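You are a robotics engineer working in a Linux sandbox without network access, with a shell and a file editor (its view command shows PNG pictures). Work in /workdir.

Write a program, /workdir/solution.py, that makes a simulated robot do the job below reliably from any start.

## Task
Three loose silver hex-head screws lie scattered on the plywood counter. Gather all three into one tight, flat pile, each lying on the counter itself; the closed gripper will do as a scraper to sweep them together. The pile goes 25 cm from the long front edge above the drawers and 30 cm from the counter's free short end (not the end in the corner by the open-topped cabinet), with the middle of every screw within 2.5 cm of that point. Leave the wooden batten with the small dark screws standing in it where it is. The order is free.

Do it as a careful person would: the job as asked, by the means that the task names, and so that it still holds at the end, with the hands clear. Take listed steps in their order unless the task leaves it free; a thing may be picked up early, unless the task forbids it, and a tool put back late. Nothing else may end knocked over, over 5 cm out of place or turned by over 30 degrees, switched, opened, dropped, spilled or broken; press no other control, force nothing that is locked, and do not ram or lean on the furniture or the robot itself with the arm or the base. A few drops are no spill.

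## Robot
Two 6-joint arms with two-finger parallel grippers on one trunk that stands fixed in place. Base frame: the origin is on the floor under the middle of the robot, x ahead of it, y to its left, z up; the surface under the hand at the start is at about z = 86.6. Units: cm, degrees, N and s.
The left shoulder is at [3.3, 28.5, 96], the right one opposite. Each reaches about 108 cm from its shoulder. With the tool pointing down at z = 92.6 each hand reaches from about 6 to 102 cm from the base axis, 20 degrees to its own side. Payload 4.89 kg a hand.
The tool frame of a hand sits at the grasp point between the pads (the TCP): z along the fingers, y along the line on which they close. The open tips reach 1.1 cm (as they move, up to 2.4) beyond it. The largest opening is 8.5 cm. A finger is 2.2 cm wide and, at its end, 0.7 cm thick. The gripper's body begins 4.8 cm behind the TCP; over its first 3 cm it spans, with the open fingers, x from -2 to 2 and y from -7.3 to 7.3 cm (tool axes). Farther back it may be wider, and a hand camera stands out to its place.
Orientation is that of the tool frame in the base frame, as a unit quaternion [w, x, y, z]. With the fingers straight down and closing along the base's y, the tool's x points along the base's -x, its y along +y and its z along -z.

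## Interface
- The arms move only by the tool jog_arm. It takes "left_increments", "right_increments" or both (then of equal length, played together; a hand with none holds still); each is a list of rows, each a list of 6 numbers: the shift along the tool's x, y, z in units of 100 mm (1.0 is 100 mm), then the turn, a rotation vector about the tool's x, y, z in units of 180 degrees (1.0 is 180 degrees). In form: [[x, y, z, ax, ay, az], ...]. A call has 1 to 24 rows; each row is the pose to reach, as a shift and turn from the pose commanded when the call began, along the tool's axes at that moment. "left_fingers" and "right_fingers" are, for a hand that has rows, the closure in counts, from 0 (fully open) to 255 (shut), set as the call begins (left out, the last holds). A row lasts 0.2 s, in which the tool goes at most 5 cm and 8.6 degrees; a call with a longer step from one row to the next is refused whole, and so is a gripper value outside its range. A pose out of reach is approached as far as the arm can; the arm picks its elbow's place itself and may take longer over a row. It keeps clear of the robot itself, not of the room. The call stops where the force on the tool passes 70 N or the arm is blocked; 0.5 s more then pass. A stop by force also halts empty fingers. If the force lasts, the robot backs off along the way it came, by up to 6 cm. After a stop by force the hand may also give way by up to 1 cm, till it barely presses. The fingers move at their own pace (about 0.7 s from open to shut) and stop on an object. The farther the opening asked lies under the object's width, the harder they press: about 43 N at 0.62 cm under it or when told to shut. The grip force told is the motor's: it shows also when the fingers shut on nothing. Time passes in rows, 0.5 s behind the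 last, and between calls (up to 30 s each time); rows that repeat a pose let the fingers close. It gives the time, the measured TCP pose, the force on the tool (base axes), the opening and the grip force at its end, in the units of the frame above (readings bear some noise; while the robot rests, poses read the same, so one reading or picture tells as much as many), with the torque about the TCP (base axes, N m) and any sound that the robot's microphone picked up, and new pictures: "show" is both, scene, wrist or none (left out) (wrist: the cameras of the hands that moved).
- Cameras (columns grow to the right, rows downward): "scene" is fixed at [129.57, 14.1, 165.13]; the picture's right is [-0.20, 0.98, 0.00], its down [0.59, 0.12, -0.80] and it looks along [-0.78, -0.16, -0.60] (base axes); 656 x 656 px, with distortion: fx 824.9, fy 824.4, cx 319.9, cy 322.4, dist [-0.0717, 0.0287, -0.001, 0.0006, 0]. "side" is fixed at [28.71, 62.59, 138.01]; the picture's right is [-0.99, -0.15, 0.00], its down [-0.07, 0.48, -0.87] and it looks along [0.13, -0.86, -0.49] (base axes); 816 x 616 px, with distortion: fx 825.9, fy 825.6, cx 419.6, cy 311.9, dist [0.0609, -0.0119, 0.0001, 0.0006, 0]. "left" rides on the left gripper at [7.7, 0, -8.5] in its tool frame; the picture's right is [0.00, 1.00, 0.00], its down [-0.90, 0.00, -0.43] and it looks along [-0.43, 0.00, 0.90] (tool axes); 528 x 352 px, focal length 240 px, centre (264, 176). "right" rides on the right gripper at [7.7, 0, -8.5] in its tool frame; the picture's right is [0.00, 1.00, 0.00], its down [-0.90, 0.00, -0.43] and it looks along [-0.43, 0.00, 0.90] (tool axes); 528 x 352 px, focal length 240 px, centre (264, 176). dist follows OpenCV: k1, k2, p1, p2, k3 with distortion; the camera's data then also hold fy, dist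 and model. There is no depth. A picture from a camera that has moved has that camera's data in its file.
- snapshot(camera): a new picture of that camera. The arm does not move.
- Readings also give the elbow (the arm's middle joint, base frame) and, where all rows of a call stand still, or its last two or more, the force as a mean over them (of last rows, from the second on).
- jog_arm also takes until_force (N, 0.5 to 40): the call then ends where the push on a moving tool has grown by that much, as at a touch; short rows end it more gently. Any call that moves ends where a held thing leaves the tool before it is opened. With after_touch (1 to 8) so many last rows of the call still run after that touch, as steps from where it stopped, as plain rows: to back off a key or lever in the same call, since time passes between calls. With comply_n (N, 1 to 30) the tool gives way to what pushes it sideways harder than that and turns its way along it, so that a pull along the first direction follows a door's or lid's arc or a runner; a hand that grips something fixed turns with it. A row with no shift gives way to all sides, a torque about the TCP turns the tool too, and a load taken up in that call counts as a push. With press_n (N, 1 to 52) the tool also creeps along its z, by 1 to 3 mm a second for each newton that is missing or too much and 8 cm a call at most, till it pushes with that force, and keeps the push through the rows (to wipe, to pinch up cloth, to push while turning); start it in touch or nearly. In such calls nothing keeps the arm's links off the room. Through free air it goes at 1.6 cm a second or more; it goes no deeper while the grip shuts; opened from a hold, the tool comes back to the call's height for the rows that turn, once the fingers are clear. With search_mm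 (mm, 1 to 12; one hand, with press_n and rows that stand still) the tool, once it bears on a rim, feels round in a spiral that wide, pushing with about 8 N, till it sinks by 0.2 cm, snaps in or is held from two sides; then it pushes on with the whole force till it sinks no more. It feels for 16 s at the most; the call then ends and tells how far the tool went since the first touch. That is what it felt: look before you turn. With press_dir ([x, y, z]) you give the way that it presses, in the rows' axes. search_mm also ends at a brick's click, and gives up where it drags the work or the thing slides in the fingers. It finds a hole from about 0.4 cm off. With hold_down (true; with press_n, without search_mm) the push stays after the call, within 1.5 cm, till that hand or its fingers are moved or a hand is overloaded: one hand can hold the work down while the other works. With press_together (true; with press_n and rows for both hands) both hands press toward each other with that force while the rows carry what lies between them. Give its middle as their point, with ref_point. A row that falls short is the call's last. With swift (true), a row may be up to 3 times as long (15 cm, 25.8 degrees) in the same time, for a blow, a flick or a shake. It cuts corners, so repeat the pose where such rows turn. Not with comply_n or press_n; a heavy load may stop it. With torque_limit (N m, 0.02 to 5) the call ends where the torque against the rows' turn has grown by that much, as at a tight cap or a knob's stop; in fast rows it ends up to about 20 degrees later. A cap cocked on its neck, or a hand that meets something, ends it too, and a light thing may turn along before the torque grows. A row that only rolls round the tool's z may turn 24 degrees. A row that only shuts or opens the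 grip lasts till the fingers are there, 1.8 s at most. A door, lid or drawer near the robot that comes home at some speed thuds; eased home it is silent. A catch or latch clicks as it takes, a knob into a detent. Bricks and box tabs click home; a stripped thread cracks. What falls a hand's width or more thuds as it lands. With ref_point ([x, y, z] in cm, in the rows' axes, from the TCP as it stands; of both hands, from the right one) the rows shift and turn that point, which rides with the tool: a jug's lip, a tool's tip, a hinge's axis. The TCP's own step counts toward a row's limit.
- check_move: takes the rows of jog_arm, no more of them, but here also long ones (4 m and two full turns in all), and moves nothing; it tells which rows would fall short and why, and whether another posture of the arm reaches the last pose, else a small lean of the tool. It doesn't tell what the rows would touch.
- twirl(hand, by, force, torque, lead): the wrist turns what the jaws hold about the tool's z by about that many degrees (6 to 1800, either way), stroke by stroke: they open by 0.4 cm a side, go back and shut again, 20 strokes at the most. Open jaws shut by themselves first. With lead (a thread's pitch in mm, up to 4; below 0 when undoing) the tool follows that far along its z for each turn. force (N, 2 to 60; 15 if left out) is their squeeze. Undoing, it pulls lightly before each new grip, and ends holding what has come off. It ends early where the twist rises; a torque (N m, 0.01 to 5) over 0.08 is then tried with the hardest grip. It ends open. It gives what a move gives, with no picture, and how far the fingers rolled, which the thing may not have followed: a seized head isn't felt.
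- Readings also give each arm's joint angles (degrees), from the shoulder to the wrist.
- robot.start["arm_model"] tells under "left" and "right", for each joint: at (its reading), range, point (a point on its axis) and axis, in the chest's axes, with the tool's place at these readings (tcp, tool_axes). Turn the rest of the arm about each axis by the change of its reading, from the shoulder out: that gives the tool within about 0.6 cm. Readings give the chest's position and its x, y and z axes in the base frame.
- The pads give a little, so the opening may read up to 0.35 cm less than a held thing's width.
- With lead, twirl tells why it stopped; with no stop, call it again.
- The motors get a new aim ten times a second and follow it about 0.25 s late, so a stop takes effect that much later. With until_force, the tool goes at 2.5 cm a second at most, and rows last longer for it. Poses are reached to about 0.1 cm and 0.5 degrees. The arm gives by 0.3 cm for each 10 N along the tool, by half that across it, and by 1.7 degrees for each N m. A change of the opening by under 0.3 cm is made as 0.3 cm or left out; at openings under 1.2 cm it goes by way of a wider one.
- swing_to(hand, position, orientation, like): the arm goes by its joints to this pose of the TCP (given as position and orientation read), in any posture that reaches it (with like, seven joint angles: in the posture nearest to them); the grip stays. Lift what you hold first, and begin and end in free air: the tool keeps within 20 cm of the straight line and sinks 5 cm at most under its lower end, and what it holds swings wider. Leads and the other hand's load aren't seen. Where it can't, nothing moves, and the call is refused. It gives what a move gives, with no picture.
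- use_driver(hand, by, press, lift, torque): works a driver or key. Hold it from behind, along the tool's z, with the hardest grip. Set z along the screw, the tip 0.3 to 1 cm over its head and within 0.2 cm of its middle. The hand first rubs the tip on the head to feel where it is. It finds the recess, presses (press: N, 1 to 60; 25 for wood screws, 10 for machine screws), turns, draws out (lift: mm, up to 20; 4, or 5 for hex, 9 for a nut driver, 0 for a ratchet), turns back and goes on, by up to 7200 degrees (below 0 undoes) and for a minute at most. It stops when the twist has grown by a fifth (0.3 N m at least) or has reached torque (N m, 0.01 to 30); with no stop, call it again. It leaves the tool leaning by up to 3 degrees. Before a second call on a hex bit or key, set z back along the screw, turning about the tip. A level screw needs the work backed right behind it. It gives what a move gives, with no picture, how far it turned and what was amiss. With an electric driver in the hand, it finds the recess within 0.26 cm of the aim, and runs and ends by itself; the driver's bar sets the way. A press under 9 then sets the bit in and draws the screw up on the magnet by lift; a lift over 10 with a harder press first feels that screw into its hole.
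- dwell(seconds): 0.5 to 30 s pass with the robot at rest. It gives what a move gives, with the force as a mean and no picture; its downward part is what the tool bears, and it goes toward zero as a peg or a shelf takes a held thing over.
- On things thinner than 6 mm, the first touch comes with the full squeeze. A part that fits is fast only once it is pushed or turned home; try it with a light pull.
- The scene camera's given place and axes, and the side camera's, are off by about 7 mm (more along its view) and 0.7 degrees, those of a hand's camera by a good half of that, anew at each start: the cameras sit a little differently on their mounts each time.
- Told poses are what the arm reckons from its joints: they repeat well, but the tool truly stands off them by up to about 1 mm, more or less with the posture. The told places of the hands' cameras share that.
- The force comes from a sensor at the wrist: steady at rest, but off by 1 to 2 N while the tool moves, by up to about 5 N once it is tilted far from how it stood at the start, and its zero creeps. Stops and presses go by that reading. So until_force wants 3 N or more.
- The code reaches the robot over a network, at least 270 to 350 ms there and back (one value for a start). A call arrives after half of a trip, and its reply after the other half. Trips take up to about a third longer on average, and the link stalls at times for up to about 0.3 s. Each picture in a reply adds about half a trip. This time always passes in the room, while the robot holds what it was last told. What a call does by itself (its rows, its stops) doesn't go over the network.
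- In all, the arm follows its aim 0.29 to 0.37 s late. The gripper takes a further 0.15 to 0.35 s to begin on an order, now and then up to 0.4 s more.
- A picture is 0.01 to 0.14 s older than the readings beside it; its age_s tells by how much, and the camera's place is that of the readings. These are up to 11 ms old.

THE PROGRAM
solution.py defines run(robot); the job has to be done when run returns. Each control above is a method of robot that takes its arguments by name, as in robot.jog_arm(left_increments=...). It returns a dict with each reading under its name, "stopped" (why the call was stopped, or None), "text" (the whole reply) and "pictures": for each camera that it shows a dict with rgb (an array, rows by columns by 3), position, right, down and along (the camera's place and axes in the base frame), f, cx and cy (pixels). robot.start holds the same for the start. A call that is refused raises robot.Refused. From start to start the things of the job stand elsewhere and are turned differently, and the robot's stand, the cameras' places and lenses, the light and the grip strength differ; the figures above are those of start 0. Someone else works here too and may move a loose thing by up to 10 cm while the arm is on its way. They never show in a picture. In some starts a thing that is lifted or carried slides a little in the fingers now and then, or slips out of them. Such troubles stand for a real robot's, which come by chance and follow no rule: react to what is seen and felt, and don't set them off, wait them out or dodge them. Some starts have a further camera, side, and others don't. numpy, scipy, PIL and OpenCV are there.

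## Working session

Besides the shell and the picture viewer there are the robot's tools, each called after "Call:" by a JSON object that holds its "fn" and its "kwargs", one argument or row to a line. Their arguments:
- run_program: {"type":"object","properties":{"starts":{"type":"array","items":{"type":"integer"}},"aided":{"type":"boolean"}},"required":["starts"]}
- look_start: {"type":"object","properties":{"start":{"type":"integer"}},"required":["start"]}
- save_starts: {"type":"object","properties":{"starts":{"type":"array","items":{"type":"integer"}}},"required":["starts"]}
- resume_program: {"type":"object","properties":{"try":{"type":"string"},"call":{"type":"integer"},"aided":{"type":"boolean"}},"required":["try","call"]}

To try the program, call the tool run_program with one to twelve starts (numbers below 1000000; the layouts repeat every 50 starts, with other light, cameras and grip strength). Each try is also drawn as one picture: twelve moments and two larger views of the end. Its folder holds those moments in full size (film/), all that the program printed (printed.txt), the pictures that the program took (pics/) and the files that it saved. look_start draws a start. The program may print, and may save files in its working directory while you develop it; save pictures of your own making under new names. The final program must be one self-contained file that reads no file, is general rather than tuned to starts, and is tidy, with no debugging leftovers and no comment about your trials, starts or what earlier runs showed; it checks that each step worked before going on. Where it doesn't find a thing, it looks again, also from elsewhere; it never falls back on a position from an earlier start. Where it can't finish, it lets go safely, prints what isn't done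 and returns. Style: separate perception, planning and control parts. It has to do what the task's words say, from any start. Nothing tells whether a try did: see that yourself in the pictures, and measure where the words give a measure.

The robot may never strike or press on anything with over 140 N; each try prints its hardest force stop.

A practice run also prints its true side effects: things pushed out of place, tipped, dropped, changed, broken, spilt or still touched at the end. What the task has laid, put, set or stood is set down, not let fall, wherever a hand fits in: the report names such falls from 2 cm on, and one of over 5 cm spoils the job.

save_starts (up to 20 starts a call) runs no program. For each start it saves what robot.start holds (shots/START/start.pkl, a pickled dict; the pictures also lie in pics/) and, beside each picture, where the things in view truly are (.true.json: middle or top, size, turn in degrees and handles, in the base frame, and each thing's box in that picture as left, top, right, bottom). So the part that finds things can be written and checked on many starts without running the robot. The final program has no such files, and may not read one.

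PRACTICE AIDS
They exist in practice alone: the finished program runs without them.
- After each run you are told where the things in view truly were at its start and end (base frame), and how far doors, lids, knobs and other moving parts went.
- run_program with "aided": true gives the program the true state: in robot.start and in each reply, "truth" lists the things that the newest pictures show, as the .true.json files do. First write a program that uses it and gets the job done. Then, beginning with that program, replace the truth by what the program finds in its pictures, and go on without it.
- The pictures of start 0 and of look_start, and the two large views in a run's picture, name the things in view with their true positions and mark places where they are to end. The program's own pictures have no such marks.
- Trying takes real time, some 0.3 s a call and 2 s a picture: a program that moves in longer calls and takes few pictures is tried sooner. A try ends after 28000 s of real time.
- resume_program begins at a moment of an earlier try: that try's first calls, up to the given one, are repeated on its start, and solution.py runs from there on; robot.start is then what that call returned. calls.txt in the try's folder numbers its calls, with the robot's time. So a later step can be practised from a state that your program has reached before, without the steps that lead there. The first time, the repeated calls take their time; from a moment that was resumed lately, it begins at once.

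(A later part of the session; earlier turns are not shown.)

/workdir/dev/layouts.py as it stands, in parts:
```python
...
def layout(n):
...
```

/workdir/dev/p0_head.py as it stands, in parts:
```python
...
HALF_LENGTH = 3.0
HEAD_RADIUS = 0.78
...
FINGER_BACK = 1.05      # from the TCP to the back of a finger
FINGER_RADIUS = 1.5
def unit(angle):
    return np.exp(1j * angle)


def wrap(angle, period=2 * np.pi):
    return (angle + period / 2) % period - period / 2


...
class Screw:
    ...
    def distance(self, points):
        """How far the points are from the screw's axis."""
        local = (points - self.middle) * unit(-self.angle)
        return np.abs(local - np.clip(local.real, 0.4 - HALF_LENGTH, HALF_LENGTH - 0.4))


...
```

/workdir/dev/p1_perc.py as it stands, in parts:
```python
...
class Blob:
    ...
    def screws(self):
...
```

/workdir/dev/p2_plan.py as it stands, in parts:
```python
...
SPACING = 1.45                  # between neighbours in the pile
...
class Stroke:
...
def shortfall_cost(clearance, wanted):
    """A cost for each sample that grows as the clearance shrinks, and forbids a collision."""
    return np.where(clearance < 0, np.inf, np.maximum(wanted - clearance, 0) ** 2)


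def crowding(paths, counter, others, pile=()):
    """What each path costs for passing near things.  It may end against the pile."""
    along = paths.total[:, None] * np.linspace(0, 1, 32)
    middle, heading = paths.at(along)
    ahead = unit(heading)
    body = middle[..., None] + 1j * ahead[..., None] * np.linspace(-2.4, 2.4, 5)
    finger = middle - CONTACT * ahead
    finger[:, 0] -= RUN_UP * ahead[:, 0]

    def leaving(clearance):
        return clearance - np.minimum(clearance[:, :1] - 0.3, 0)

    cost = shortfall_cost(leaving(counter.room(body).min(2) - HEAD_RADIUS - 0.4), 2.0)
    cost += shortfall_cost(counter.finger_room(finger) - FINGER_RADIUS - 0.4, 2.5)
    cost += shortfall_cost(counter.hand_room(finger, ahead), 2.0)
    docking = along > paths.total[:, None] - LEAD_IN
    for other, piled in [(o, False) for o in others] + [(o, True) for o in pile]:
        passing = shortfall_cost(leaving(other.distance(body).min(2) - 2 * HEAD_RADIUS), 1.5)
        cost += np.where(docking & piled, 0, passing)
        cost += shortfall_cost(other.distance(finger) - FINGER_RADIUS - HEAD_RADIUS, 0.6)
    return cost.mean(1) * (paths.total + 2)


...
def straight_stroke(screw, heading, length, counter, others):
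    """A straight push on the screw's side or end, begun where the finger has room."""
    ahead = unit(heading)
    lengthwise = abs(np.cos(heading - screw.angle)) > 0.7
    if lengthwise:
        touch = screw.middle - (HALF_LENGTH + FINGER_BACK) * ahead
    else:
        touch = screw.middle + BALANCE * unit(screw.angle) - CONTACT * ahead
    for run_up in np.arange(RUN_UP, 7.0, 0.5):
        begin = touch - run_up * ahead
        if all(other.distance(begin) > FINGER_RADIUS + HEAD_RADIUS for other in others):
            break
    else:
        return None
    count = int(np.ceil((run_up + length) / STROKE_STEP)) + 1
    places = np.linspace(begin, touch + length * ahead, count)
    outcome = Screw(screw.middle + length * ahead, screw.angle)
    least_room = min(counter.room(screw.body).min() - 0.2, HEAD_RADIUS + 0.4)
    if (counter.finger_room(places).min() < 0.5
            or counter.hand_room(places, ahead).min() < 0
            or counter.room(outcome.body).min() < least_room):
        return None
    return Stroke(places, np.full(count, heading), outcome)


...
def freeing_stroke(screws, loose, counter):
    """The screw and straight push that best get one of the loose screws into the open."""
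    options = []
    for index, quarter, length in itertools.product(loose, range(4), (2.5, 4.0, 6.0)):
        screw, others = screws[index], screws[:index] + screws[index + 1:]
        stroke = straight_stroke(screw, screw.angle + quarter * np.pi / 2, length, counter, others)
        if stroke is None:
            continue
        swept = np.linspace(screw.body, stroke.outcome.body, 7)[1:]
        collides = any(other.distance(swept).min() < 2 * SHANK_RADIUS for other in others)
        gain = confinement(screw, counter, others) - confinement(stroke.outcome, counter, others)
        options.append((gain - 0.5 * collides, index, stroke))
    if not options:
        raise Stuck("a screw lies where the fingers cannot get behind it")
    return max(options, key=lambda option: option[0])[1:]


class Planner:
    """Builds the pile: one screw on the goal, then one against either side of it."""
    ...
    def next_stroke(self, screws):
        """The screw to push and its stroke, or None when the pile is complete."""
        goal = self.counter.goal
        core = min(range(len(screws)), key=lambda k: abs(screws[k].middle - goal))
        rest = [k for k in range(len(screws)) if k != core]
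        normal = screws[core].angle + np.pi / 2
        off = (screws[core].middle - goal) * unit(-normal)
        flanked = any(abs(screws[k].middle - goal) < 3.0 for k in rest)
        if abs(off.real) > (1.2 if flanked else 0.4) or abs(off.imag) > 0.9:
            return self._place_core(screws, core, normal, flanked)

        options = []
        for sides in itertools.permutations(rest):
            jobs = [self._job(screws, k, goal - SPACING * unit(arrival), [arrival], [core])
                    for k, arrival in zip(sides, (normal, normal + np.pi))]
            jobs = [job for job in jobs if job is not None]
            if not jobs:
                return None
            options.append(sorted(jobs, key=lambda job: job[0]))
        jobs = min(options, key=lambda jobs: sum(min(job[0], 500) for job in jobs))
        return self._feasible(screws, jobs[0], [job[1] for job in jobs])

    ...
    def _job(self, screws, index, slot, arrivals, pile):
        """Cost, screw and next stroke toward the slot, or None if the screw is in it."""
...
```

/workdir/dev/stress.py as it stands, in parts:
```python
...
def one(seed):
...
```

```bash
cd /workdir && cat dev/p3_ctrl.py dev/p4_main.py dev/devtail.py dev/build.py
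```

```text
# --------------------------------------------------------------------------
# Control
# --------------------------------------------------------------------------

HOVER = 9.0                     # the tips' height over the counter between strokes
SKIM = 0.05                     # and during them
YAW_RANGE = np.radians([-112, 168])
POINTING_DOWN = Rotation.from_euler("y", np.pi)
MAX_ROWS = 24
CAMERA_PITCH = np.radians(25)
CAMERA_BEHIND, CAMERA_ABOVE = 3.4, 11.0     # from the TCP, when the camera looks straight down


class Hand:
    """Moves one hand through poses (x, y, z, yaw, tilt), with yaw 0 and tilt 0 as at the start."""

    def __init__(self, robot, side):
        self.robot, self.side = robot, side
        self.reading = robot.start
        self.pose = np.zeros(5)
        self._note_pose()

    @property
    def position(self):
        return np.array(self.reading[self.side + "_position"], float)

    @property
    def rotation(self):
        w, x, y, z = self.reading[self.side + "_orientation"]
        return Rotation.from_quat([x, y, z, w])

    def _note_pose(self):
        yaw, tilt, _ = (self.rotation * POINTING_DOWN.inv()).as_euler("ZYX")
        self.pose = np.r_[self.position, self.pose[3] + wrap(yaw - self.pose[3]), tilt]

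    def follow(self, poses, picture=False, fingers=None, **options):
        """Play the poses, one a row.  Returns False if the hand stopped or fell short."""
        poses = list(poses)
        while poses:
            chunk, poses = np.array(poses[:MAX_ROWS]), poses[MAX_ROWS:]
            back = self.rotation.inv()
            turns = back * Rotation.from_euler("ZY", chunk[:, 3:]) * POINTING_DOWN
            rows = np.c_[back.apply(chunk[:, :3] - self.position) / 10, turns.as_rotvec() / np.pi]
            order = {self.side + "_increments": rows.tolist(), **options}
            if fingers is not None:
                order[self.side + "_fingers"] = fingers
            if picture and not poses:
                order["show"] = "wrist"
            self.reading = self.robot.jog_arm(**order)
            self._note_pose()
            miss = self.pose - chunk[-1]
            if self.reading["stopped"] or np.linalg.norm(miss[:3]) > 0.8 or np.abs(miss[3:]).max() > 0.025:
                return False
        return True

    def line(self, end, begin=None, step=4.0):
        """Rows that lead straight to a pose."""
        begin = self.pose if begin is None else begin
        change = np.asarray(end, float) - begin
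        count = max(np.linalg.norm(change[:3]) / step, np.linalg.norm(change[3:]) / np.radians(7), 1)
        return list(np.linspace(begin, end, int(np.ceil(count)) + 1)[1:])

    def move(self, pose, **options):
        return self.follow(self.line(pose), **options)

    def photograph(self, pose):
        """Go to the pose, come to rest and take a picture."""
        rows = self.line(pose)
        self.follow(rows + rows[-1:] * 2, picture=True)
        pictures = self.reading.get("pictures") or {}
        if self.side not in pictures:
            pictures = self.robot.snapshot(camera=self.side)["pictures"]
        return pictures[self.side]


class Scraper(Hand):
    """The hand that works on the counter with its fingers shut."""

    def __init__(self, robot, side):
        super().__init__(robot, side)
        self.level = ROUGH_LEVEL

    def over(self, place, height, yaw):
        """The pose with the tips at that height over a place on the counter."""
        return np.array([place.real, place.imag, self.level + TIP_REACH + height, yaw, 0.0])

    def looking_down(self, place, height, yaw):
        """The pose with the camera looking straight down on a place from that height."""
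        tcp = place + CAMERA_BEHIND * unit(yaw)
        return np.array([tcp.real, tcp.imag, self.level + height - CAMERA_ABOVE, yaw, CAMERA_PITCH])

    @property
    def height(self):
        return self.pose[2] - TIP_REACH - self.level

    def shut(self):
        for _ in range(2):
            self.follow([self.pose] * 6, fingers=255)
            if self.reading[self.side + "_width"] < 0.3:
                return
        raise Stuck("the gripper does not shut")

    def rise(self, height=HOVER):
        if self.height < height - 0.5:
            self.move(self.pose + [0, 0, height - self.height, 0, 0])

    def touch_down(self, depth):
        """Lower the tips, at most to that depth under the counter's level, till they touch."""
        near, deepest = (self.pose + [0, 0, height - self.height, 0, 0] for height in (depth + 0.2, -depth))
        rows = self.line(near, step=1.2) + self.line(deepest, near, step=0.1)
        self.follow(rows, until_force=4)
        return bool(self.reading["stopped"])

    def feel_level(self, place):
        """Measure the counter's height at a free place."""
        self.move(self.over(place, HOVER, self.pose[3]))
        touched = self.touch_down(2.0)
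        if touched and abs(self.height) < 2.5:
            self.level += self.height
        else:
            touched = False
        self.rise()
        return touched

    def yaws_for(self, stroke, counter):
        """The wrist's yaw along a stroke: either finger's back can lead."""
        options = [stroke.headings + np.pi / 2 + half * np.pi for half in range(-6, 6)]

        def cost(yaws):
            beyond = max(YAW_RANGE[0] - yaws.min(), yaws.max() - YAW_RANGE[1], 0)
            cramped = max(-counter.camera_room(stroke.places, yaws).min(), 0)
            return 100 * beyond + 10 * cramped + abs(yaws[0] - self.pose[3])
        return min(options, key=cost)

    def sweep(self, stroke, counter):
        """Come down behind the screw, push it and lift off.  Returns whether all of it went through."""
        yaws = self.yaws_for(stroke, counter)
        if not self.move(self.over(stroke.places[0], HOVER, yaws[0])):
            return False
        touched = self.touch_down(0.5)
        if touched and self.height > 0.35:
            self.rise()
            return False
        height = self.height + SKIM if touched else 0.15
        way = [self.over(place, height, yaw) for place, yaw in zip(stroke.places, yaws)]
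        rows = self.line(way[0]) + self.line(way[1], way[0], step=STROKE_STEP + 0.01) + way[2:]
        finished = self.follow(rows, until_force=15)
        back = -0.5 * unit(stroke.headings[0] + self.pose[3] - yaws[0])
        clear = self.pose + [back.real, back.imag, 0.1, 0, 0]
        lifted = clear + [0, 0, HOVER - self.height, 0, 0]
        self.follow(self.line(clear, step=0.3) + self.line(lifted, clear, step=2.5))
        return finished


# --------------------------------------------------------------------------
# The job
# --------------------------------------------------------------------------

PARKED = (42.0, 55.0, 118.0, 0.0, 0.0)      # the left hand, out of the right one's way
SURVEY_HEIGHT = 42.0
SEARCH_PLACES = (42 - 10j, 42 - 28j, 50 + 5j, 52 - 20j)
# Places in the counter's measures, and the hand's yaw in degrees.
SURVEY = ((28 + 25j, 90), (28 + 26j, -90), (28 + 44j, -90))
WIDER_SURVEY = ((20 + 35j, 0), (30 + 45j, 90), (30 + 30j, 150), (18 + 15j, 0), (18 + 55j, 0))
# Offsets of the hand from a screw, and its yaw in degrees.
CALIBRATION_LOOKS = ((0, -90), (8j, -30), (-8j, 30), (0, 90))
LOOK_AHEAD = 3.0                # keeps a screw clear of the fingers in the picture
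MAX_STEPS = 70
MAX_BLOCKED = 6


class Job:
    def __init__(self, robot):
        self.spare_hand = Hand(robot, "left")
        self.hand = Scraper(robot, "right")
        self.mount = np.zeros(6)
        self.counter = self.view = None
        self.screws = []

    def do(self):
        self.spare_hand.move(PARKED)
        self.hand.shut()
        self.measure()
        self.gather()

    def see(self, pose):
        self.view = View(self.hand.photograph(pose), self.hand.level, self.mount)
        self.screws = revise(self.screws, self.view)
        return self.view

    def see_from_above(self, measures, degrees):
        self.hand.rise(15)
        yaw = self.counter.direction + np.radians(degrees)
        return self.see(self.hand.looking_down(self.counter.place(measures), SURVEY_HEIGHT, yaw))

    def see_closely(self, place, yaw, height=HOVER):
        place = place + LOOK_AHEAD * unit(yaw)
        gap = min(self.counter.hand_room(place, 1j * unit(yaw)), self.counter.camera_room(place, yaw))
        place += min(gap - 2.0, 0) * unit(self.counter.direction)
        return self.see(self.hand.over(place, height, yaw))

    def find_all_screws(self):
        """Look from further places till the number of screws is right."""
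        views = []
        for measures, degrees in 2 * (SURVEY + WIDER_SURVEY):
            if len(self.screws) == SCREW_COUNT:
                return views
            views.append(self.see_from_above(measures, degrees))
        raise Stuck(f"{len(self.screws)} loose screws were seen instead of {SCREW_COUNT}")

    def find_counter(self):
        """Find the counter's corner from above, and confirm it from close by."""
        for place in SEARCH_PLACES:
            far = self.see(self.hand.looking_down(place, SURVEY_HEIGHT, 0.0))
            rough = find_corner(far)
            if rough is None:
                continue
            near = self.see(self.hand.looking_down(rough.place + (7 + 7j) * unit(rough.direction), 27.0, 0.0))
            corner = find_corner(near)
            if corner is not None and abs(corner.place - rough.place) < 3.0:
                self.counter = Counter([far, near], corner.place)
                return far, near
        raise Stuck("the counter's front corner at its free end was not found")

    def feel_counter(self):
        """Touch the counter at a bare place near the goal."""
        places = self.counter.goal + np.add.outer(np.arange(-8, 9, 4), 1j * np.arange(-8, 9, 4)).ravel()
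        room = np.min([self.counter.room(places)] + [screw.distance(places) for screw in self.screws], 0)
        for place in places[np.argsort(np.abs(places - self.counter.goal) / 10 - np.minimum(room, 8))[:3]]:
            if self.hand.feel_level(place):
                return
        raise Stuck("the counter was not felt where it should be")

    def measure(self):
        """Find the counter, its obstacles and the screws, and correct the camera's mount."""
        far, near = self.find_counter()
        survey = [far] + [self.see_from_above(*viewpoint) for viewpoint in SURVEY]
        survey += self.find_all_screws()
        self.counter.chart(survey)
        self.feel_counter()
        middle = min((screw.middle for screw in self.screws), key=lambda place: abs(place - self.counter.goal))
        close = [self.see_closely(middle + offset * unit(yaw), yaw)
                 for offset, degrees in CALIBRATION_LOOKS for yaw in [np.radians(degrees)]]
        self.mount = calibrate([*survey, near, *close], self.hand.level)
        self.counter = Counter([*survey, near], self.counter.corner)
        self.counter.chart(survey)
        self.screws = []
        for view in survey + close:
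            self.screws = revise(self.screws, view)

    def gather(self):
        """Push and look till the pile is complete and a second look bears that out."""
        planner, blocked, checked = Planner(self.counter), 0, False
        for _ in range(MAX_STEPS):
            if self.find_all_screws():
                planner.reconsider()
            step = planner.next_stroke(self.screws)
            if step is None:
                if checked and all(screw.doubt <= SHARP for screw in self.screws):
                    return
                yaw = self.hand.pose[3]
                self.see_closely(self.counter.goal, yaw - np.copysign(np.pi / 2, yaw))
                checked = True
                continue
            index, stroke = step
            screw, checked = self.screws[index], False
            if screw.doubt > SHARP or not self.view.shows(screw, 0.4):
                self.see_closely(screw.middle, self.hand.yaws_for(stroke, self.counter)[0])
            else:
                blocked += not self.hand.sweep(stroke, self.counter)
                if blocked > MAX_BLOCKED:
                    raise Stuck("the fingers were stopped again and again")
                screw = self.screws[index] = stroke.outcome
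                self.see_closely(screw.middle, self.hand.pose[3])
            if all(abs(other.middle - screw.middle) > 3.5 for other in self.screws):
                planner.reconsider()
        raise Stuck("the pile did not come together")

    def report(self):
        if self.counter is None or not self.screws:
            return "no screw has been moved"
        return "the screws lie %s cm from the goal" % ", ".join(
            "%.1f" % abs(screw.middle - self.counter.goal) for screw in self.screws)


def run(robot):
    job = Job(robot)
    try:
        job.do()
        print(f"Done: {job.report()}.")
    except (Stuck, robot.Refused) as trouble:
        print(f"Not done: {trouble}; {job.report()}.")
    try:
        job.hand.rise(22)
    except robot.Refused as trouble:
        print(f"The hand could not be lifted: {trouble}")


import pickle as _pk
_log=[]; _job=[]
_see=Job.see
def _see2(self,pose):
    if not _job: _job.append(self)
    v=_see(self,pose); T=self.hand.reading.get('truth') or []
    _log.append(('',v.picture,T['things'] if isinstance(T,dict) else T,self.hand.pose.copy(),list(map(vars,self.screws))))
    if _st:
        st,ok,b=_st.pop(); s=min(self.screws,key=lambda s:abs(s.middle-st.outcome.middle),default=st.outcome)
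        e=(s.middle-st.outcome.middle)*unit(-st.headings[-1]); g=self.counter.goal
        print('%s L%.0f T%.0f hs%+d e %.1f %.1f %.0f'%('' if ok else 'BLOCKED',np.abs(np.diff(st.places)).sum(),np.degrees(st.headings[-1]-st.headings[0]),np.sign(np.sin(st.outcome.angle-st.headings[-1])),e.real,e.imag,np.degrees(wrap(s.angle-st.outcome.angle))),*['%.1f,%.1f/%.0f'%((s.middle-g).real,(s.middle-g).imag,np.degrees(s.angle)) for s in [s]])
    return v
Job.see=_see2
_st=[]; _sw=Scraper.sweep
def _sw2(self,st,c):
    ok=_sw(self,st,c); _st.append((st,ok,None)); return ok
Scraper.sweep=_sw2
_run=run
def run(robot):
    try: _run(robot)
    finally:
        _pk.dump(_log,open('log.pkl','wb')); j=_job[0]
        if j.counter: print('goal',np.round(j.counter.goal,2),'depth',j.counter.depth,'level %.2f'%j.hand.level,'pics',len(_log))
import sys
parts=['p0_head','p1_perc','p2_plan','p3_ctrl','p4_main']
src='\n\n\n'.join(open(f'/workdir/dev/{f}.py').read().strip('\n') for f in parts)+'\n'
if 'dev' in sys.argv: src+=open('/workdir/dev/devtail.py').read()
open('/workdir/solution.py','w').write(src)
```

```bash
cd /workdir && cat dev/stress.py dev/simplan.py dev/layouts.py
```

```text
import sys,time,multiprocessing as mp,os
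os.environ['OMP_NUM_THREADS']='1'; os.environ['OPENBLAS_NUM_THREADS']='1'
exec(open('/workdir/dev/simplan.py').read().replace("if __name__=='__main__':","if 0:"))
class Tight(TruthCounter):
    def batten(s,p):
        l=(np.asarray(p)-s.cleat)*unit(-s.yaw); a=np.abs(l.real)-23; b=np.abs(l.imag)-4.45
        return np.hypot(np.maximum(a,0),np.maximum(b,0))+np.minimum(np.maximum(a,b),0)-1.0
    def room(s,p): p=np.asarray(p); return np.minimum(np.minimum(s.finger_room(p),p.real-(s.goal.real-20.4)),p.imag-(s.goal.imag-19.4))
    def finger_room(s,p): p=np.asarray(p); return np.minimum(s.batten(p),s.goal.real+36-p.real)
def body(s): return s.middle+np.linspace(-2.6,2.6,9)*unit(s.angle)
def settle(screws,k,ahead):
    for _ in range(60):
        hit=False
        for i in range(3):
            for j in range(3):
                if i!=j and j!=k and ((screws[j].middle-screws[i].middle)/ahead).real>0 and screws[j].distance(body(screws[i])).min()<1.1:
                    screws[j]=Screw(screws[j].middle+0.08*ahead,screws[j].angle+0.1*wrap(screws[i].angle-screws[j].angle,np.pi)*(abs(wrap(screws[i].angle-screws[j].angle,np.pi))<0.6)); hit=True
        if not hit: break
def one(seed):
    rng=np.random.default_rng(seed); g,c,S=layout(seed%40); C=Tight(g,c,np.radians(93)); T=TruthCounter(g,c,np.radians(93)); screws=[Screw(s,np.radians(290)) for s in S]
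    mode=MODE if MODE>=0 else (seed//40+seed)%5; k=rng.integers(3)
    def ok(s,k): return T.room(body(s)).min()>1.0 and all(o.distance(body(s)).min()>1.3 for j,o in enumerate(screws) if j!=k)
    if mode<2:
        for _ in range(3000):
            k=rng.integers(3); s=Screw(S[k]+rng.uniform(3,10)*unit(rng.uniform(0,7)),np.radians(290)+(rng.uniform(-3.2,3.2) if rng.random()<.5 else 0))
            if ok(s,k) and (T.room(body(s)).min()<3 if mode==0 else min(o.distance(body(s)).min() for j,o in enumerate(screws) if j!=k)<4): screws[k]=s; break
    elif mode==4:
        k=int(np.argmax([z.real for z in S])); screws[k]=Screw(S[k]+10*unit(rng.uniform(-.7,.7)),np.radians(290)+(rng.uniform(-3.2,3.2) if rng.random()<.5 else 0))
    else:
        for k in range(3):
            for _ in range(300):
                s=Screw(g+rng.uniform(0,5 if mode==2 else 11)*unit(rng.uniform(0,7)),rng.uniform(-3.2,3.2))
                if ok(s,k): screws[k]=s; break
    P=Planner(C); hist=[]; init=list(screws); note=''
    try:
      for it in range(41):
        job=P.next_stroke(screws)
        if job is None: break
        k,st=job; o=st.outcome; l=np.abs(np.diff(st.places)).sum(); turn=o.angle-screws[k].angle
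        e=(rng.normal(0,0.08)+1j*rng.normal(0,0.05+0.03*l))*unit(st.headings[-1])
        screws[k]=Screw(o.middle+e,o.angle+np.radians(rng.normal(0,2.5))-0.03*turn); settle(screws,k,unit(st.headings[-1])); hist.append((k,st,screws[k]))
        if T.room(screws[k].middle)<0.3: note='OFF'
    except Stuck as e: it=-1
    im=draw(T,init,hist); cv2.putText(im,f'{seed} m{mode} {it}',(5,20),0,.6,0)
    return seed,mode,it,max(abs(s.middle-g) for s in screws),note,im
MODE=int(sys.argv[3]) if len(sys.argv)>3 else -1
if __name__=='__main__':
    with mp.Pool(2) as p: R=p.map(one,range(int(sys.argv[1]),int(sys.argv[2])))
    for m in range(5):
        r=[x for x in R if x[1]==m]
        if r: print(m,'mean %.1f'%np.mean([x[2] for x in r if x[2]>=0]),'maxd %.2f'%max(x[3] for x in r if 0<=x[2]<40),[(x[0],x[2],x[4]) for x in r if x[2]<0 or x[2]>18 or x[4]])
    ims=[x[5] for x in sorted(R,key=lambda x:-(x[2]%100))][:12]
    cv2.imwrite('/workdir/dev/g.png',np.vstack([np.hstack(ims[i:i+4]) for i in (0,4,8)]))
import sys,time
src=''.join(open(f'/workdir/dev/{f}.py').read() for f in('p0_head','p2_plan','truthcounter','layouts'))
exec(src)
def simulate(n,rng,perturb=False,verbose=False,draw=None):
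    g,c,S=layout(n); C=TruthCounter(g,c,np.radians(93)); screws=[Screw(s,np.radians(290)) for s in S]
    if perturb:
        for k in rng.permutation(3)[:1]:
            for _ in range(200):
                s=Screw(S[k]+rng.uniform(3,10)*unit(rng.uniform(0,7)),np.radians(290)+(rng.uniform(-3.2,3.2) if rng.random()<.5 else 0))
                body=s.middle+np.linspace(-3,3,7)*unit(s.angle)
                if C.room(body).min()>1.8 and all(o.distance(body).min()>2 for j,o in enumerate(screws) if j!=k): screws[k]=s; break
    P=Planner(C); L=0; t0=time.time(); hist=[]; init=list(screws)
    try:
      for it in range(40):
        job=P.next_stroke(screws)
        if job is None: break
        k,st=job; o=st.outcome; l=np.abs(np.diff(st.places)).sum(); L+=l
        turn=o.angle-screws[k].angle
        e=(rng.normal(0,0.08)+1j*rng.normal(0,0.05+0.03*l))*unit(st.headings[-1])
        screws[k]=Screw(o.middle+e,o.angle+np.radians(rng.normal(0,2.5))-0.05*turn); hist.append((k,st,screws[k]))
        if verbose: print(k,np.round(screws[k].middle-g,1),round(np.degrees(screws[k].angle)),round(l,1))
    except Stuck as e: it=-1
    return it,L,max(abs(s.middle-g) for s in screws),time.time()-t0,(C,init,hist)
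def draw(C,init,hist):
    im=np.full((400,400,3),255,np.uint8); f=lambda p:(int(200-(p-C.goal).imag*7),int(230-(p-C.goal).real*7))
    Y,X=np.meshgrid(np.arange(400),np.arange(400)); p=C.goal+(230-X)/7+1j*(200-Y)/7
    im[C.room(p)<=0]=180
    for k,st,s in hist:
        cv2.polylines(im,[np.array([f(p) for p in st.places])],False,[(255,0,0),(0,160,0),(0,0,255)][k])
    for s in init+[h[2] for h in hist]:
        cv2.line(im,f(s.middle-3*unit(s.angle)),f(s.middle+3*unit(s.angle)),(0,0,0),1); cv2.circle(im,f(s.middle+2.7*unit(s.angle)),2,(0,0,0),-1)
    return im
if __name__=='__main__':
    pert=int(sys.argv[1]); rng=np.random.default_rng(int(sys.argv[2])); ims=[]; out=[]
    for n in range(40):
        r=simulate(n,rng,pert); out.append('%d:(%d %.0f %.2f %.1fs)'%(n,*r[:4])); im=draw(*r[4]); cv2.putText(im,str(n),(5,20),0,.6,0); ims.append((r[0] if r[0]>=0 else 99,im))
    print(' '.join(out))
    ims=[i for _,i in sorted(ims,key=lambda a:-a[0])]; ims=ims[:8]+ims[20:24]
    cv2.imwrite('/workdir/dev/g.png',np.vstack([np.hstack(ims[i:i+4]) for i in (0,4,8)]))
import pickle,json,glob,os,numpy as np
def layout(n):
    th={}
    for f in glob.glob(f'/workdir/shots/{n}/pics/*.true.json'):
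        for t in json.load(open(f))['things']:
            th[(t['name'],tuple(t.get('centre') or t.get('top')))]=t
    T=list(th.values()); g=None
    for t in T:
        if t['name']=='end cabinet drawer': g=complex(t['centre'][0]+3.3,t['centre'][1]-8)
        if t['name']=='hammer': g=complex(t['centre'][0]-43,t['centre'][1]-25)
    if g is None: g={2:46-10j,28:46-5j}[n]
    c=[t for t in T if t['name']=='cabinet cleat'][0]
    return np.round(g,1),complex(*c['centre'][:2]),[complex(*t['centre'][:2]) for t in T if t['name']=='lag screw']
```

View /workdir/dev/g.png

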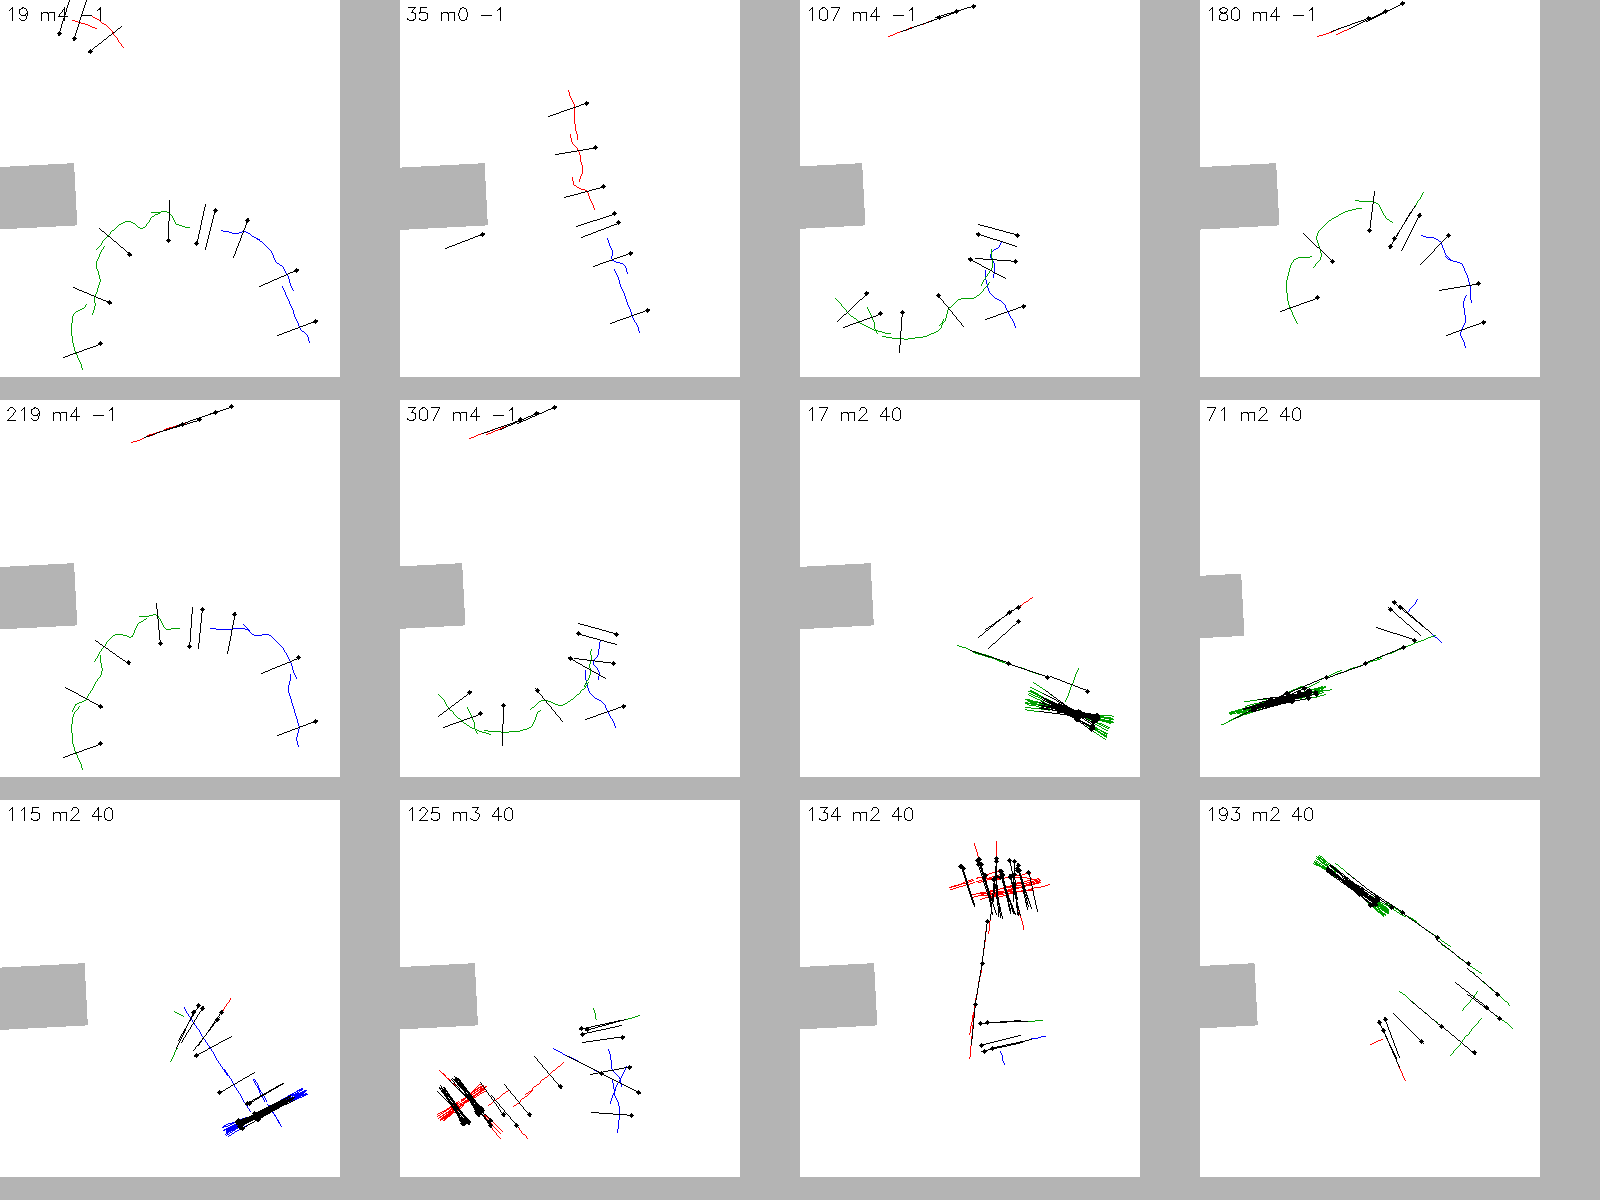

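View /workdir/start0/pics/000_scene.png

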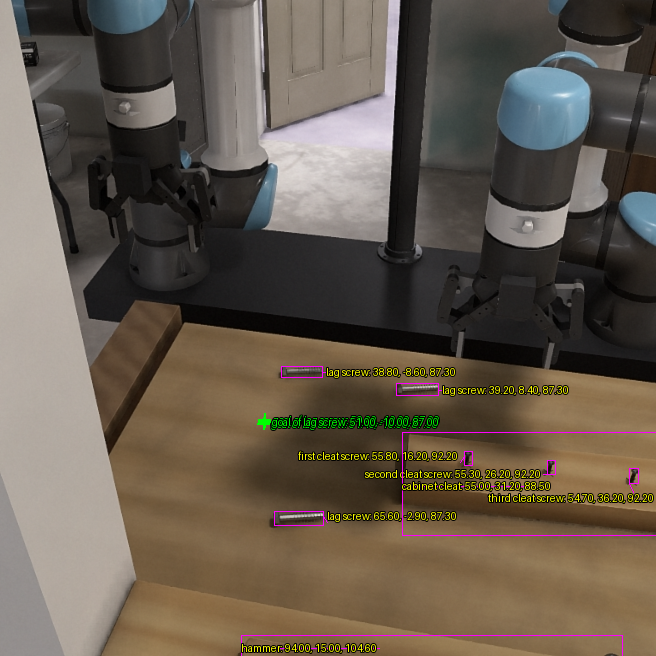

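```bash
cd /workdir && cat dev/truthcounter.py; python3 -c "
exec(open('dev/layouts.py').read())
for n in range(40):
    g,c,S=layout(n); print(n,g,np.round(c-g,1),np.round(np.array(S)-g,1))
"
```

```text
class TruthCounter:
    def __init__(s,goal,cleat,yaw):
        s.goal=goal; s.cleat=cleat; s.yaw=yaw
    def batten(s,p):
        l=(np.asarray(p)-s.cleat)*unit(-s.yaw); a=np.abs(l.real)-22.5; b=np.abs(l.imag)-4.45
        return np.hypot(np.maximum(a,0),np.maximum(b,0))
    def room(s,p):
        p=np.asarray(p); return np.minimum(s.finger_room(p),p.real-(s.goal.real-21))
    def finger_room(s,p):
        p=np.asarray(p); return np.minimum(np.minimum(s.batten(p),p.imag-(s.goal.imag-20)),s.goal.real+36-p.real)
    def hand_room(s,p,ahead): return s.goal.real+36-np.asarray(p).real-5-2.5*np.abs(np.real(ahead))
    def camera_room(s,p,yaws): return s.goal.real+36-(p-9*unit(yaws)).real-3
0 (51-10j) (4+41.2j) [-12.2 +1.4j -11.8+18.4j  14.6 +7.1j]
1 (51+0j) (4+40.2j) [ -9.1-14.7j -12.4+17.9j  15.1 +6.2j]
2 (46-10j) (4+39.4j) [-14.3 +3.6j -13.1+13.5j   8.1 +6.2j]
3 (46-10j) (4+40.6j) [-11.6 -5.j  -10.3+14.8j  18.  +6.4j]
4 (51+0j) (4+40j) [-13.5 +0.7j -17.5+13.9j  18.3 +7.1j]
5 (46-5j) (4+40.2j) [-15.8 -8.j  -17.4+14.5j   7.9 +5.3j]
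6 (46-5j) (4+43.3j) [-15.2 -2.3j -17.6+20.6j   9.7 +9.2j]
7 (46-5j) (4+42.3j) [-12.3 +0.2j -11.6+19.1j  13.8 +7.3j]
8 (46-5j) (4+42.5j) [-13.8 -7.j  -17.3+17.j   14.4 +6.9j]
9 (51-10j) (4+40.5j) [-14.  -4.9j -12.8+17.1j  12.8 +5.5j]
10 (46-5j) (4+39j) [-15.1-11.6j -17. +14.3j  10.  +5.2j]
11 (46-10j) (4+38.6j) [ -8.  +0.2j -10.1+15.9j  14.7 +7.4j]
12 (51-10j) (2.6+45j) [-14.6 +1.8j -16.3+20.j   18.1+10.j ]
13 (51-10j) (4+40.5j) [-13.6 -2.2j -12. +20.5j  14.8+11.8j]
14 (46-5j) (4+40.3j) [-15.1 -4.9j -17.9+16.8j  10.8+11.3j]
15 (51-10j) (4+43.7j) [-12.9 +3.9j -10.8+18.6j   8.9 +7.j ]
16 (46-5j) (4+41.5j) [-13.3 -2.5j -14.6+17.8j  10.8 +8.7j]
17 (51-5j) (4+40.8j) [-13.2 -3.1j -15.1+20.6j  15.2 +9.4j]
18 (46-10j) (4+42.7j) [ -8.9 -6.6j -10. +20.6j  16.6+10.3j]
19 (51+0j) (4+40.3j) [-14. -13.9j -17.2+16.7j  18.9 +7.9j]
20 (46-5j) (4+40j) [-14.1 -9.4j -10.6+14.3j  19.6 +4.7j]
21 (51-5j) (4+39.2j) [ -9.2-10.8j -12.2+15.2j  16.4 +5.7j]
22 (46-5j) (4+41.4j) [-15.6 +0.6j -12.4+19.1j  10.6 +7.6j]
23 (51-5j) (4+42j) [-14.2 -5.4j -14.8+19.3j   8.8 +9.9j]
24 (46-10j) (4+39j) [-13.6-12.7j -13. +15.1j  14.9 +6.j ]
25 (46-5j) (4+42.5j) [-15.4 +0.7j -14.1+18.3j  16.6+10.2j]
26 (46-5j) (4+41j) [-14.8 -4.3j -11.6+15.5j  15.3 +6.9j]
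27 (46-5j) (4+42j) [-11.8 -0.8j -12.9+19.6j  19.4+11.5j]
28 (46-5j) (4+40.5j) [-13.  +1.5j -10.8+15.4j   7.7 +5.7j]
29 (51-5j) (4+40j) [-15.5-13.7j -14.4+16.5j   6.6 +5.9j]
30 (46+0j) (5.9+45j) [-12.  -7.2j -10.8+19.5j  12.6 +9.2j]
31 (46-5j) (2.5+45j) [-13.8 -5.j  -17.5+20.9j  12.5+10.8j]
32 (46-5j) (4+38.7j) [-13.1 -6.3j -10.9+14.3j  16.  +8.3j]
33 (51-10j) (4+43.1j) [-13.5 -0.9j -17.3+18.7j  15.9 +8.2j]
34 (46-10j) (4+41j) [-13.8 +4.3j -17.5+18.1j  11.6 +7.6j]
35 (46-5j) (4+38.8j) [-12.4 -4.3j -10.6+15.8j  17.2 +4.5j]
36 (46-5j) (4+38.7j) [ -7.6 -2.8j -10.8+14.2j  12.4 +5.j ]
37 (51-5j) (5.6+45j) [-12.8 -5.5j  -9.2+20.2j  17.2+10.3j]
38 (51-5j) (4+39.4j) [-15.8 +2.3j -12.6+14.5j  15.1 +5.6j]
39 (51-5j) (4+39.7j) [-14.2-10.9j -11.1+17.5j  11.2 +5.9j]
```

```bash
cd /workdir && cp dev/p2_plan.py dev/p2_plan.bak1 && python3 - <<'E'
import re
p='dev/p2_plan.py'; s=open(p).read()
s=s.replace("""        passing = shortfall_cost(leaving(other.distance(body).min(2) - 2 * HEAD_RADIUS), 1.5)
        cost += np.where(docking & piled, 0, passing)
        cost += shortfall_cost(other.distance(finger) - FINGER_RADIUS - HEAD_RADIUS, 0.6)
""","""        passing = shortfall_cost(leaving(other.distance(body).min(2) - 2 * HEAD_RADIUS), 1.5)
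        brushing = shortfall_cost(other.distance(finger) - FINGER_RADIUS - HEAD_RADIUS, 0.6)
        cost += np.where(docking & piled, 0, passing) + np.where(docking & piled & (along > 0), 0, brushing)
""")
s=s.replace("""    lengthwise = abs(np.cos(heading - screw.angle)) > 0.7
    if lengthwise:
        touch = screw.middle - (HALF_LENGTH + FINGER_BACK) * ahead
""","""    toward_head = np.cos(heading - screw.angle)
    if abs(toward_head) > 0.7:
        touch = screw.middle - np.sign(toward_head) * HALF_LENGTH * unit(screw.angle) - FINGER_BACK * ahead
""")
s=s.replace("""    for index, quarter, length in itertools.product(loose, range(4), (2.5, 4.0, 6.0)):
        screw, others = screws[index], screws[:index] + screws[index + 1:]
        stroke = straight_stroke(screw, screw.angle + quarter * np.pi / 2, length, counter, others)
""","""    for index, degrees, length in itertools.product(loose, (0, 90, 180, 270, -20, 20, 160, 200), (2.5, 4.0, 6.0)):
        screw, others = screws[index], screws[:index] + screws[index + 1:]
        stroke = straight_stroke(screw, screw.angle + np.radians(degrees), length, counter, others)
""")
s=s.replace("""        options.append((gain - 0.5 * collides, index, stroke))""","""        options.append((gain - 0.5 * collides - 0.15 * bool(degrees % 90), index, stroke))""")
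s=s.replace("""            jobs = [self._job(screws, k, goal - SPACING * unit(arrival), [arrival], [core])
""","""            jobs = [self._job(screws, k, goal - SPACING * unit(arrival), [arrival], [n for n in piled if n != k])
""")
s=s.replace("""        flanked = any(abs(screws[k].middle - goal) < 3.0 for k in rest)
""","""        piled = [core] + [k for k in rest if abs(screws[k].middle - goal) < 3.0]
        flanked = len(piled) > 1
""")
open(p,'w').write(s)
E
time python3 dev/stress.py 0 400
```

```text
0 mean 10.1 maxd 1.79 []
1 mean 9.8 maxd 1.73 [(362, 19, '')]
2 mean 10.9 maxd 1.80 [(2, 24, ''), (27, 29, ''), (51, 40, '')]
3 mean 11.4 maxd 1.72 [(125, 40, ''), (291, 40, ''), (306, 20, '')]
4 mean 10.3 maxd 1.74 [(19, -1, ''), (107, -1, ''), (180, -1, ''), (219, -1, ''), (307, -1, '')]
real	1m53.351s
user	3m42.870s
sys	0m0.963s
```

View /workdir/dev/g.png

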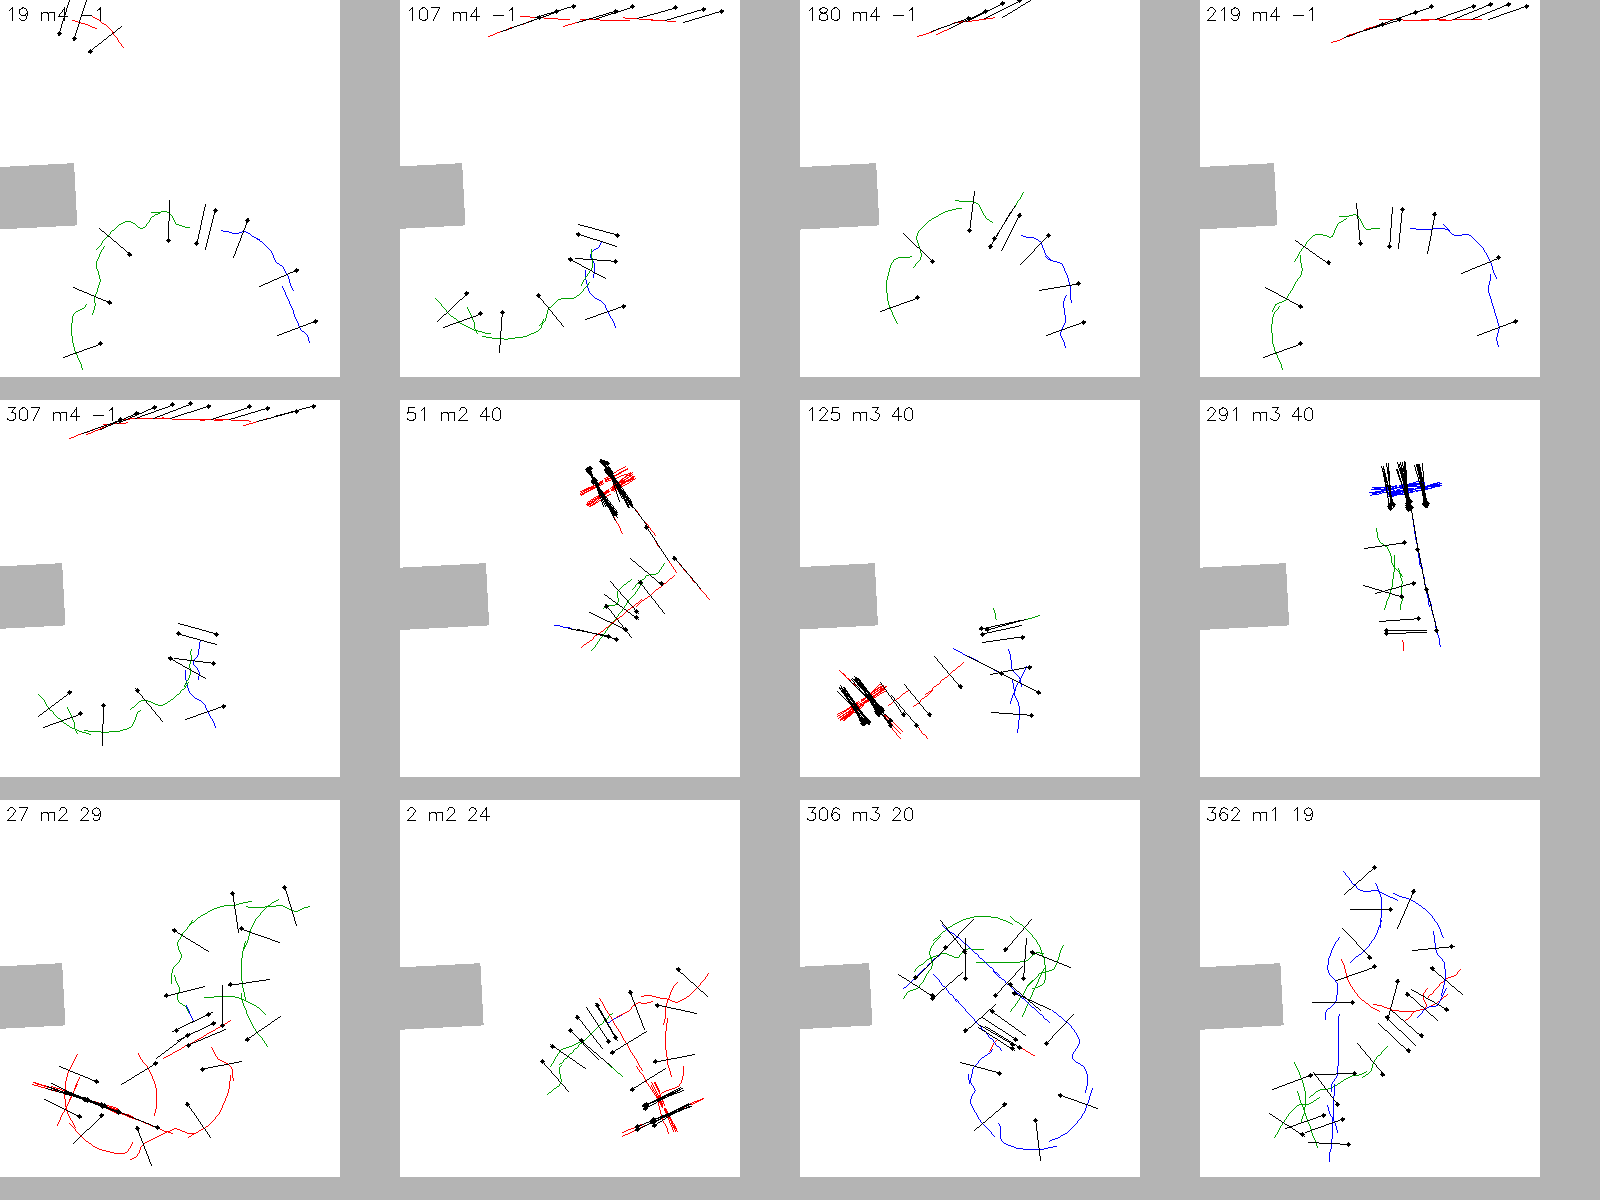

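```bash
cd /workdir && cat > dev/t.py <<'E'
import sys
sys.argv=['x']
exec(open('/workdir/dev/stress.py').read().replace("if __name__=='__main__':\n    with","if 0:\n    with"))
_ns=Planner.next_stroke
def ns(self,screws):
    global LAST
    LAST=(list(screws),self.counter); return _ns(self,screws)
Planner.next_stroke=ns
for seed in (51,125,291):
    one(seed); S,C=LAST; g=C.goal
    core=min(S,key=lambda s:abs(s.middle-g)); n=core.angle+np.pi/2
    print(seed,[(np.round((s.middle-g)*unit(-n),2),round(np.degrees(wrap(s.angle-core.angle)))) for s in S])
E
python3 dev/t.py
```

```text
51 [(np.complex128(-0.7+0.09j), 0), (np.complex128(1.5-0.86j), -10), (np.complex128(21.01+3.54j), 122)]
125 [(np.complex128(1.49+0.16j), 175), (np.complex128(0.03+0.09j), 0), (np.complex128(5.9-22.46j), 113)]
291 [(np.complex128(-20.6+3.18j), 105), (np.complex128(-1.44+0.02j), -176), (np.complex128(0.1+0.77j), 0)]
```

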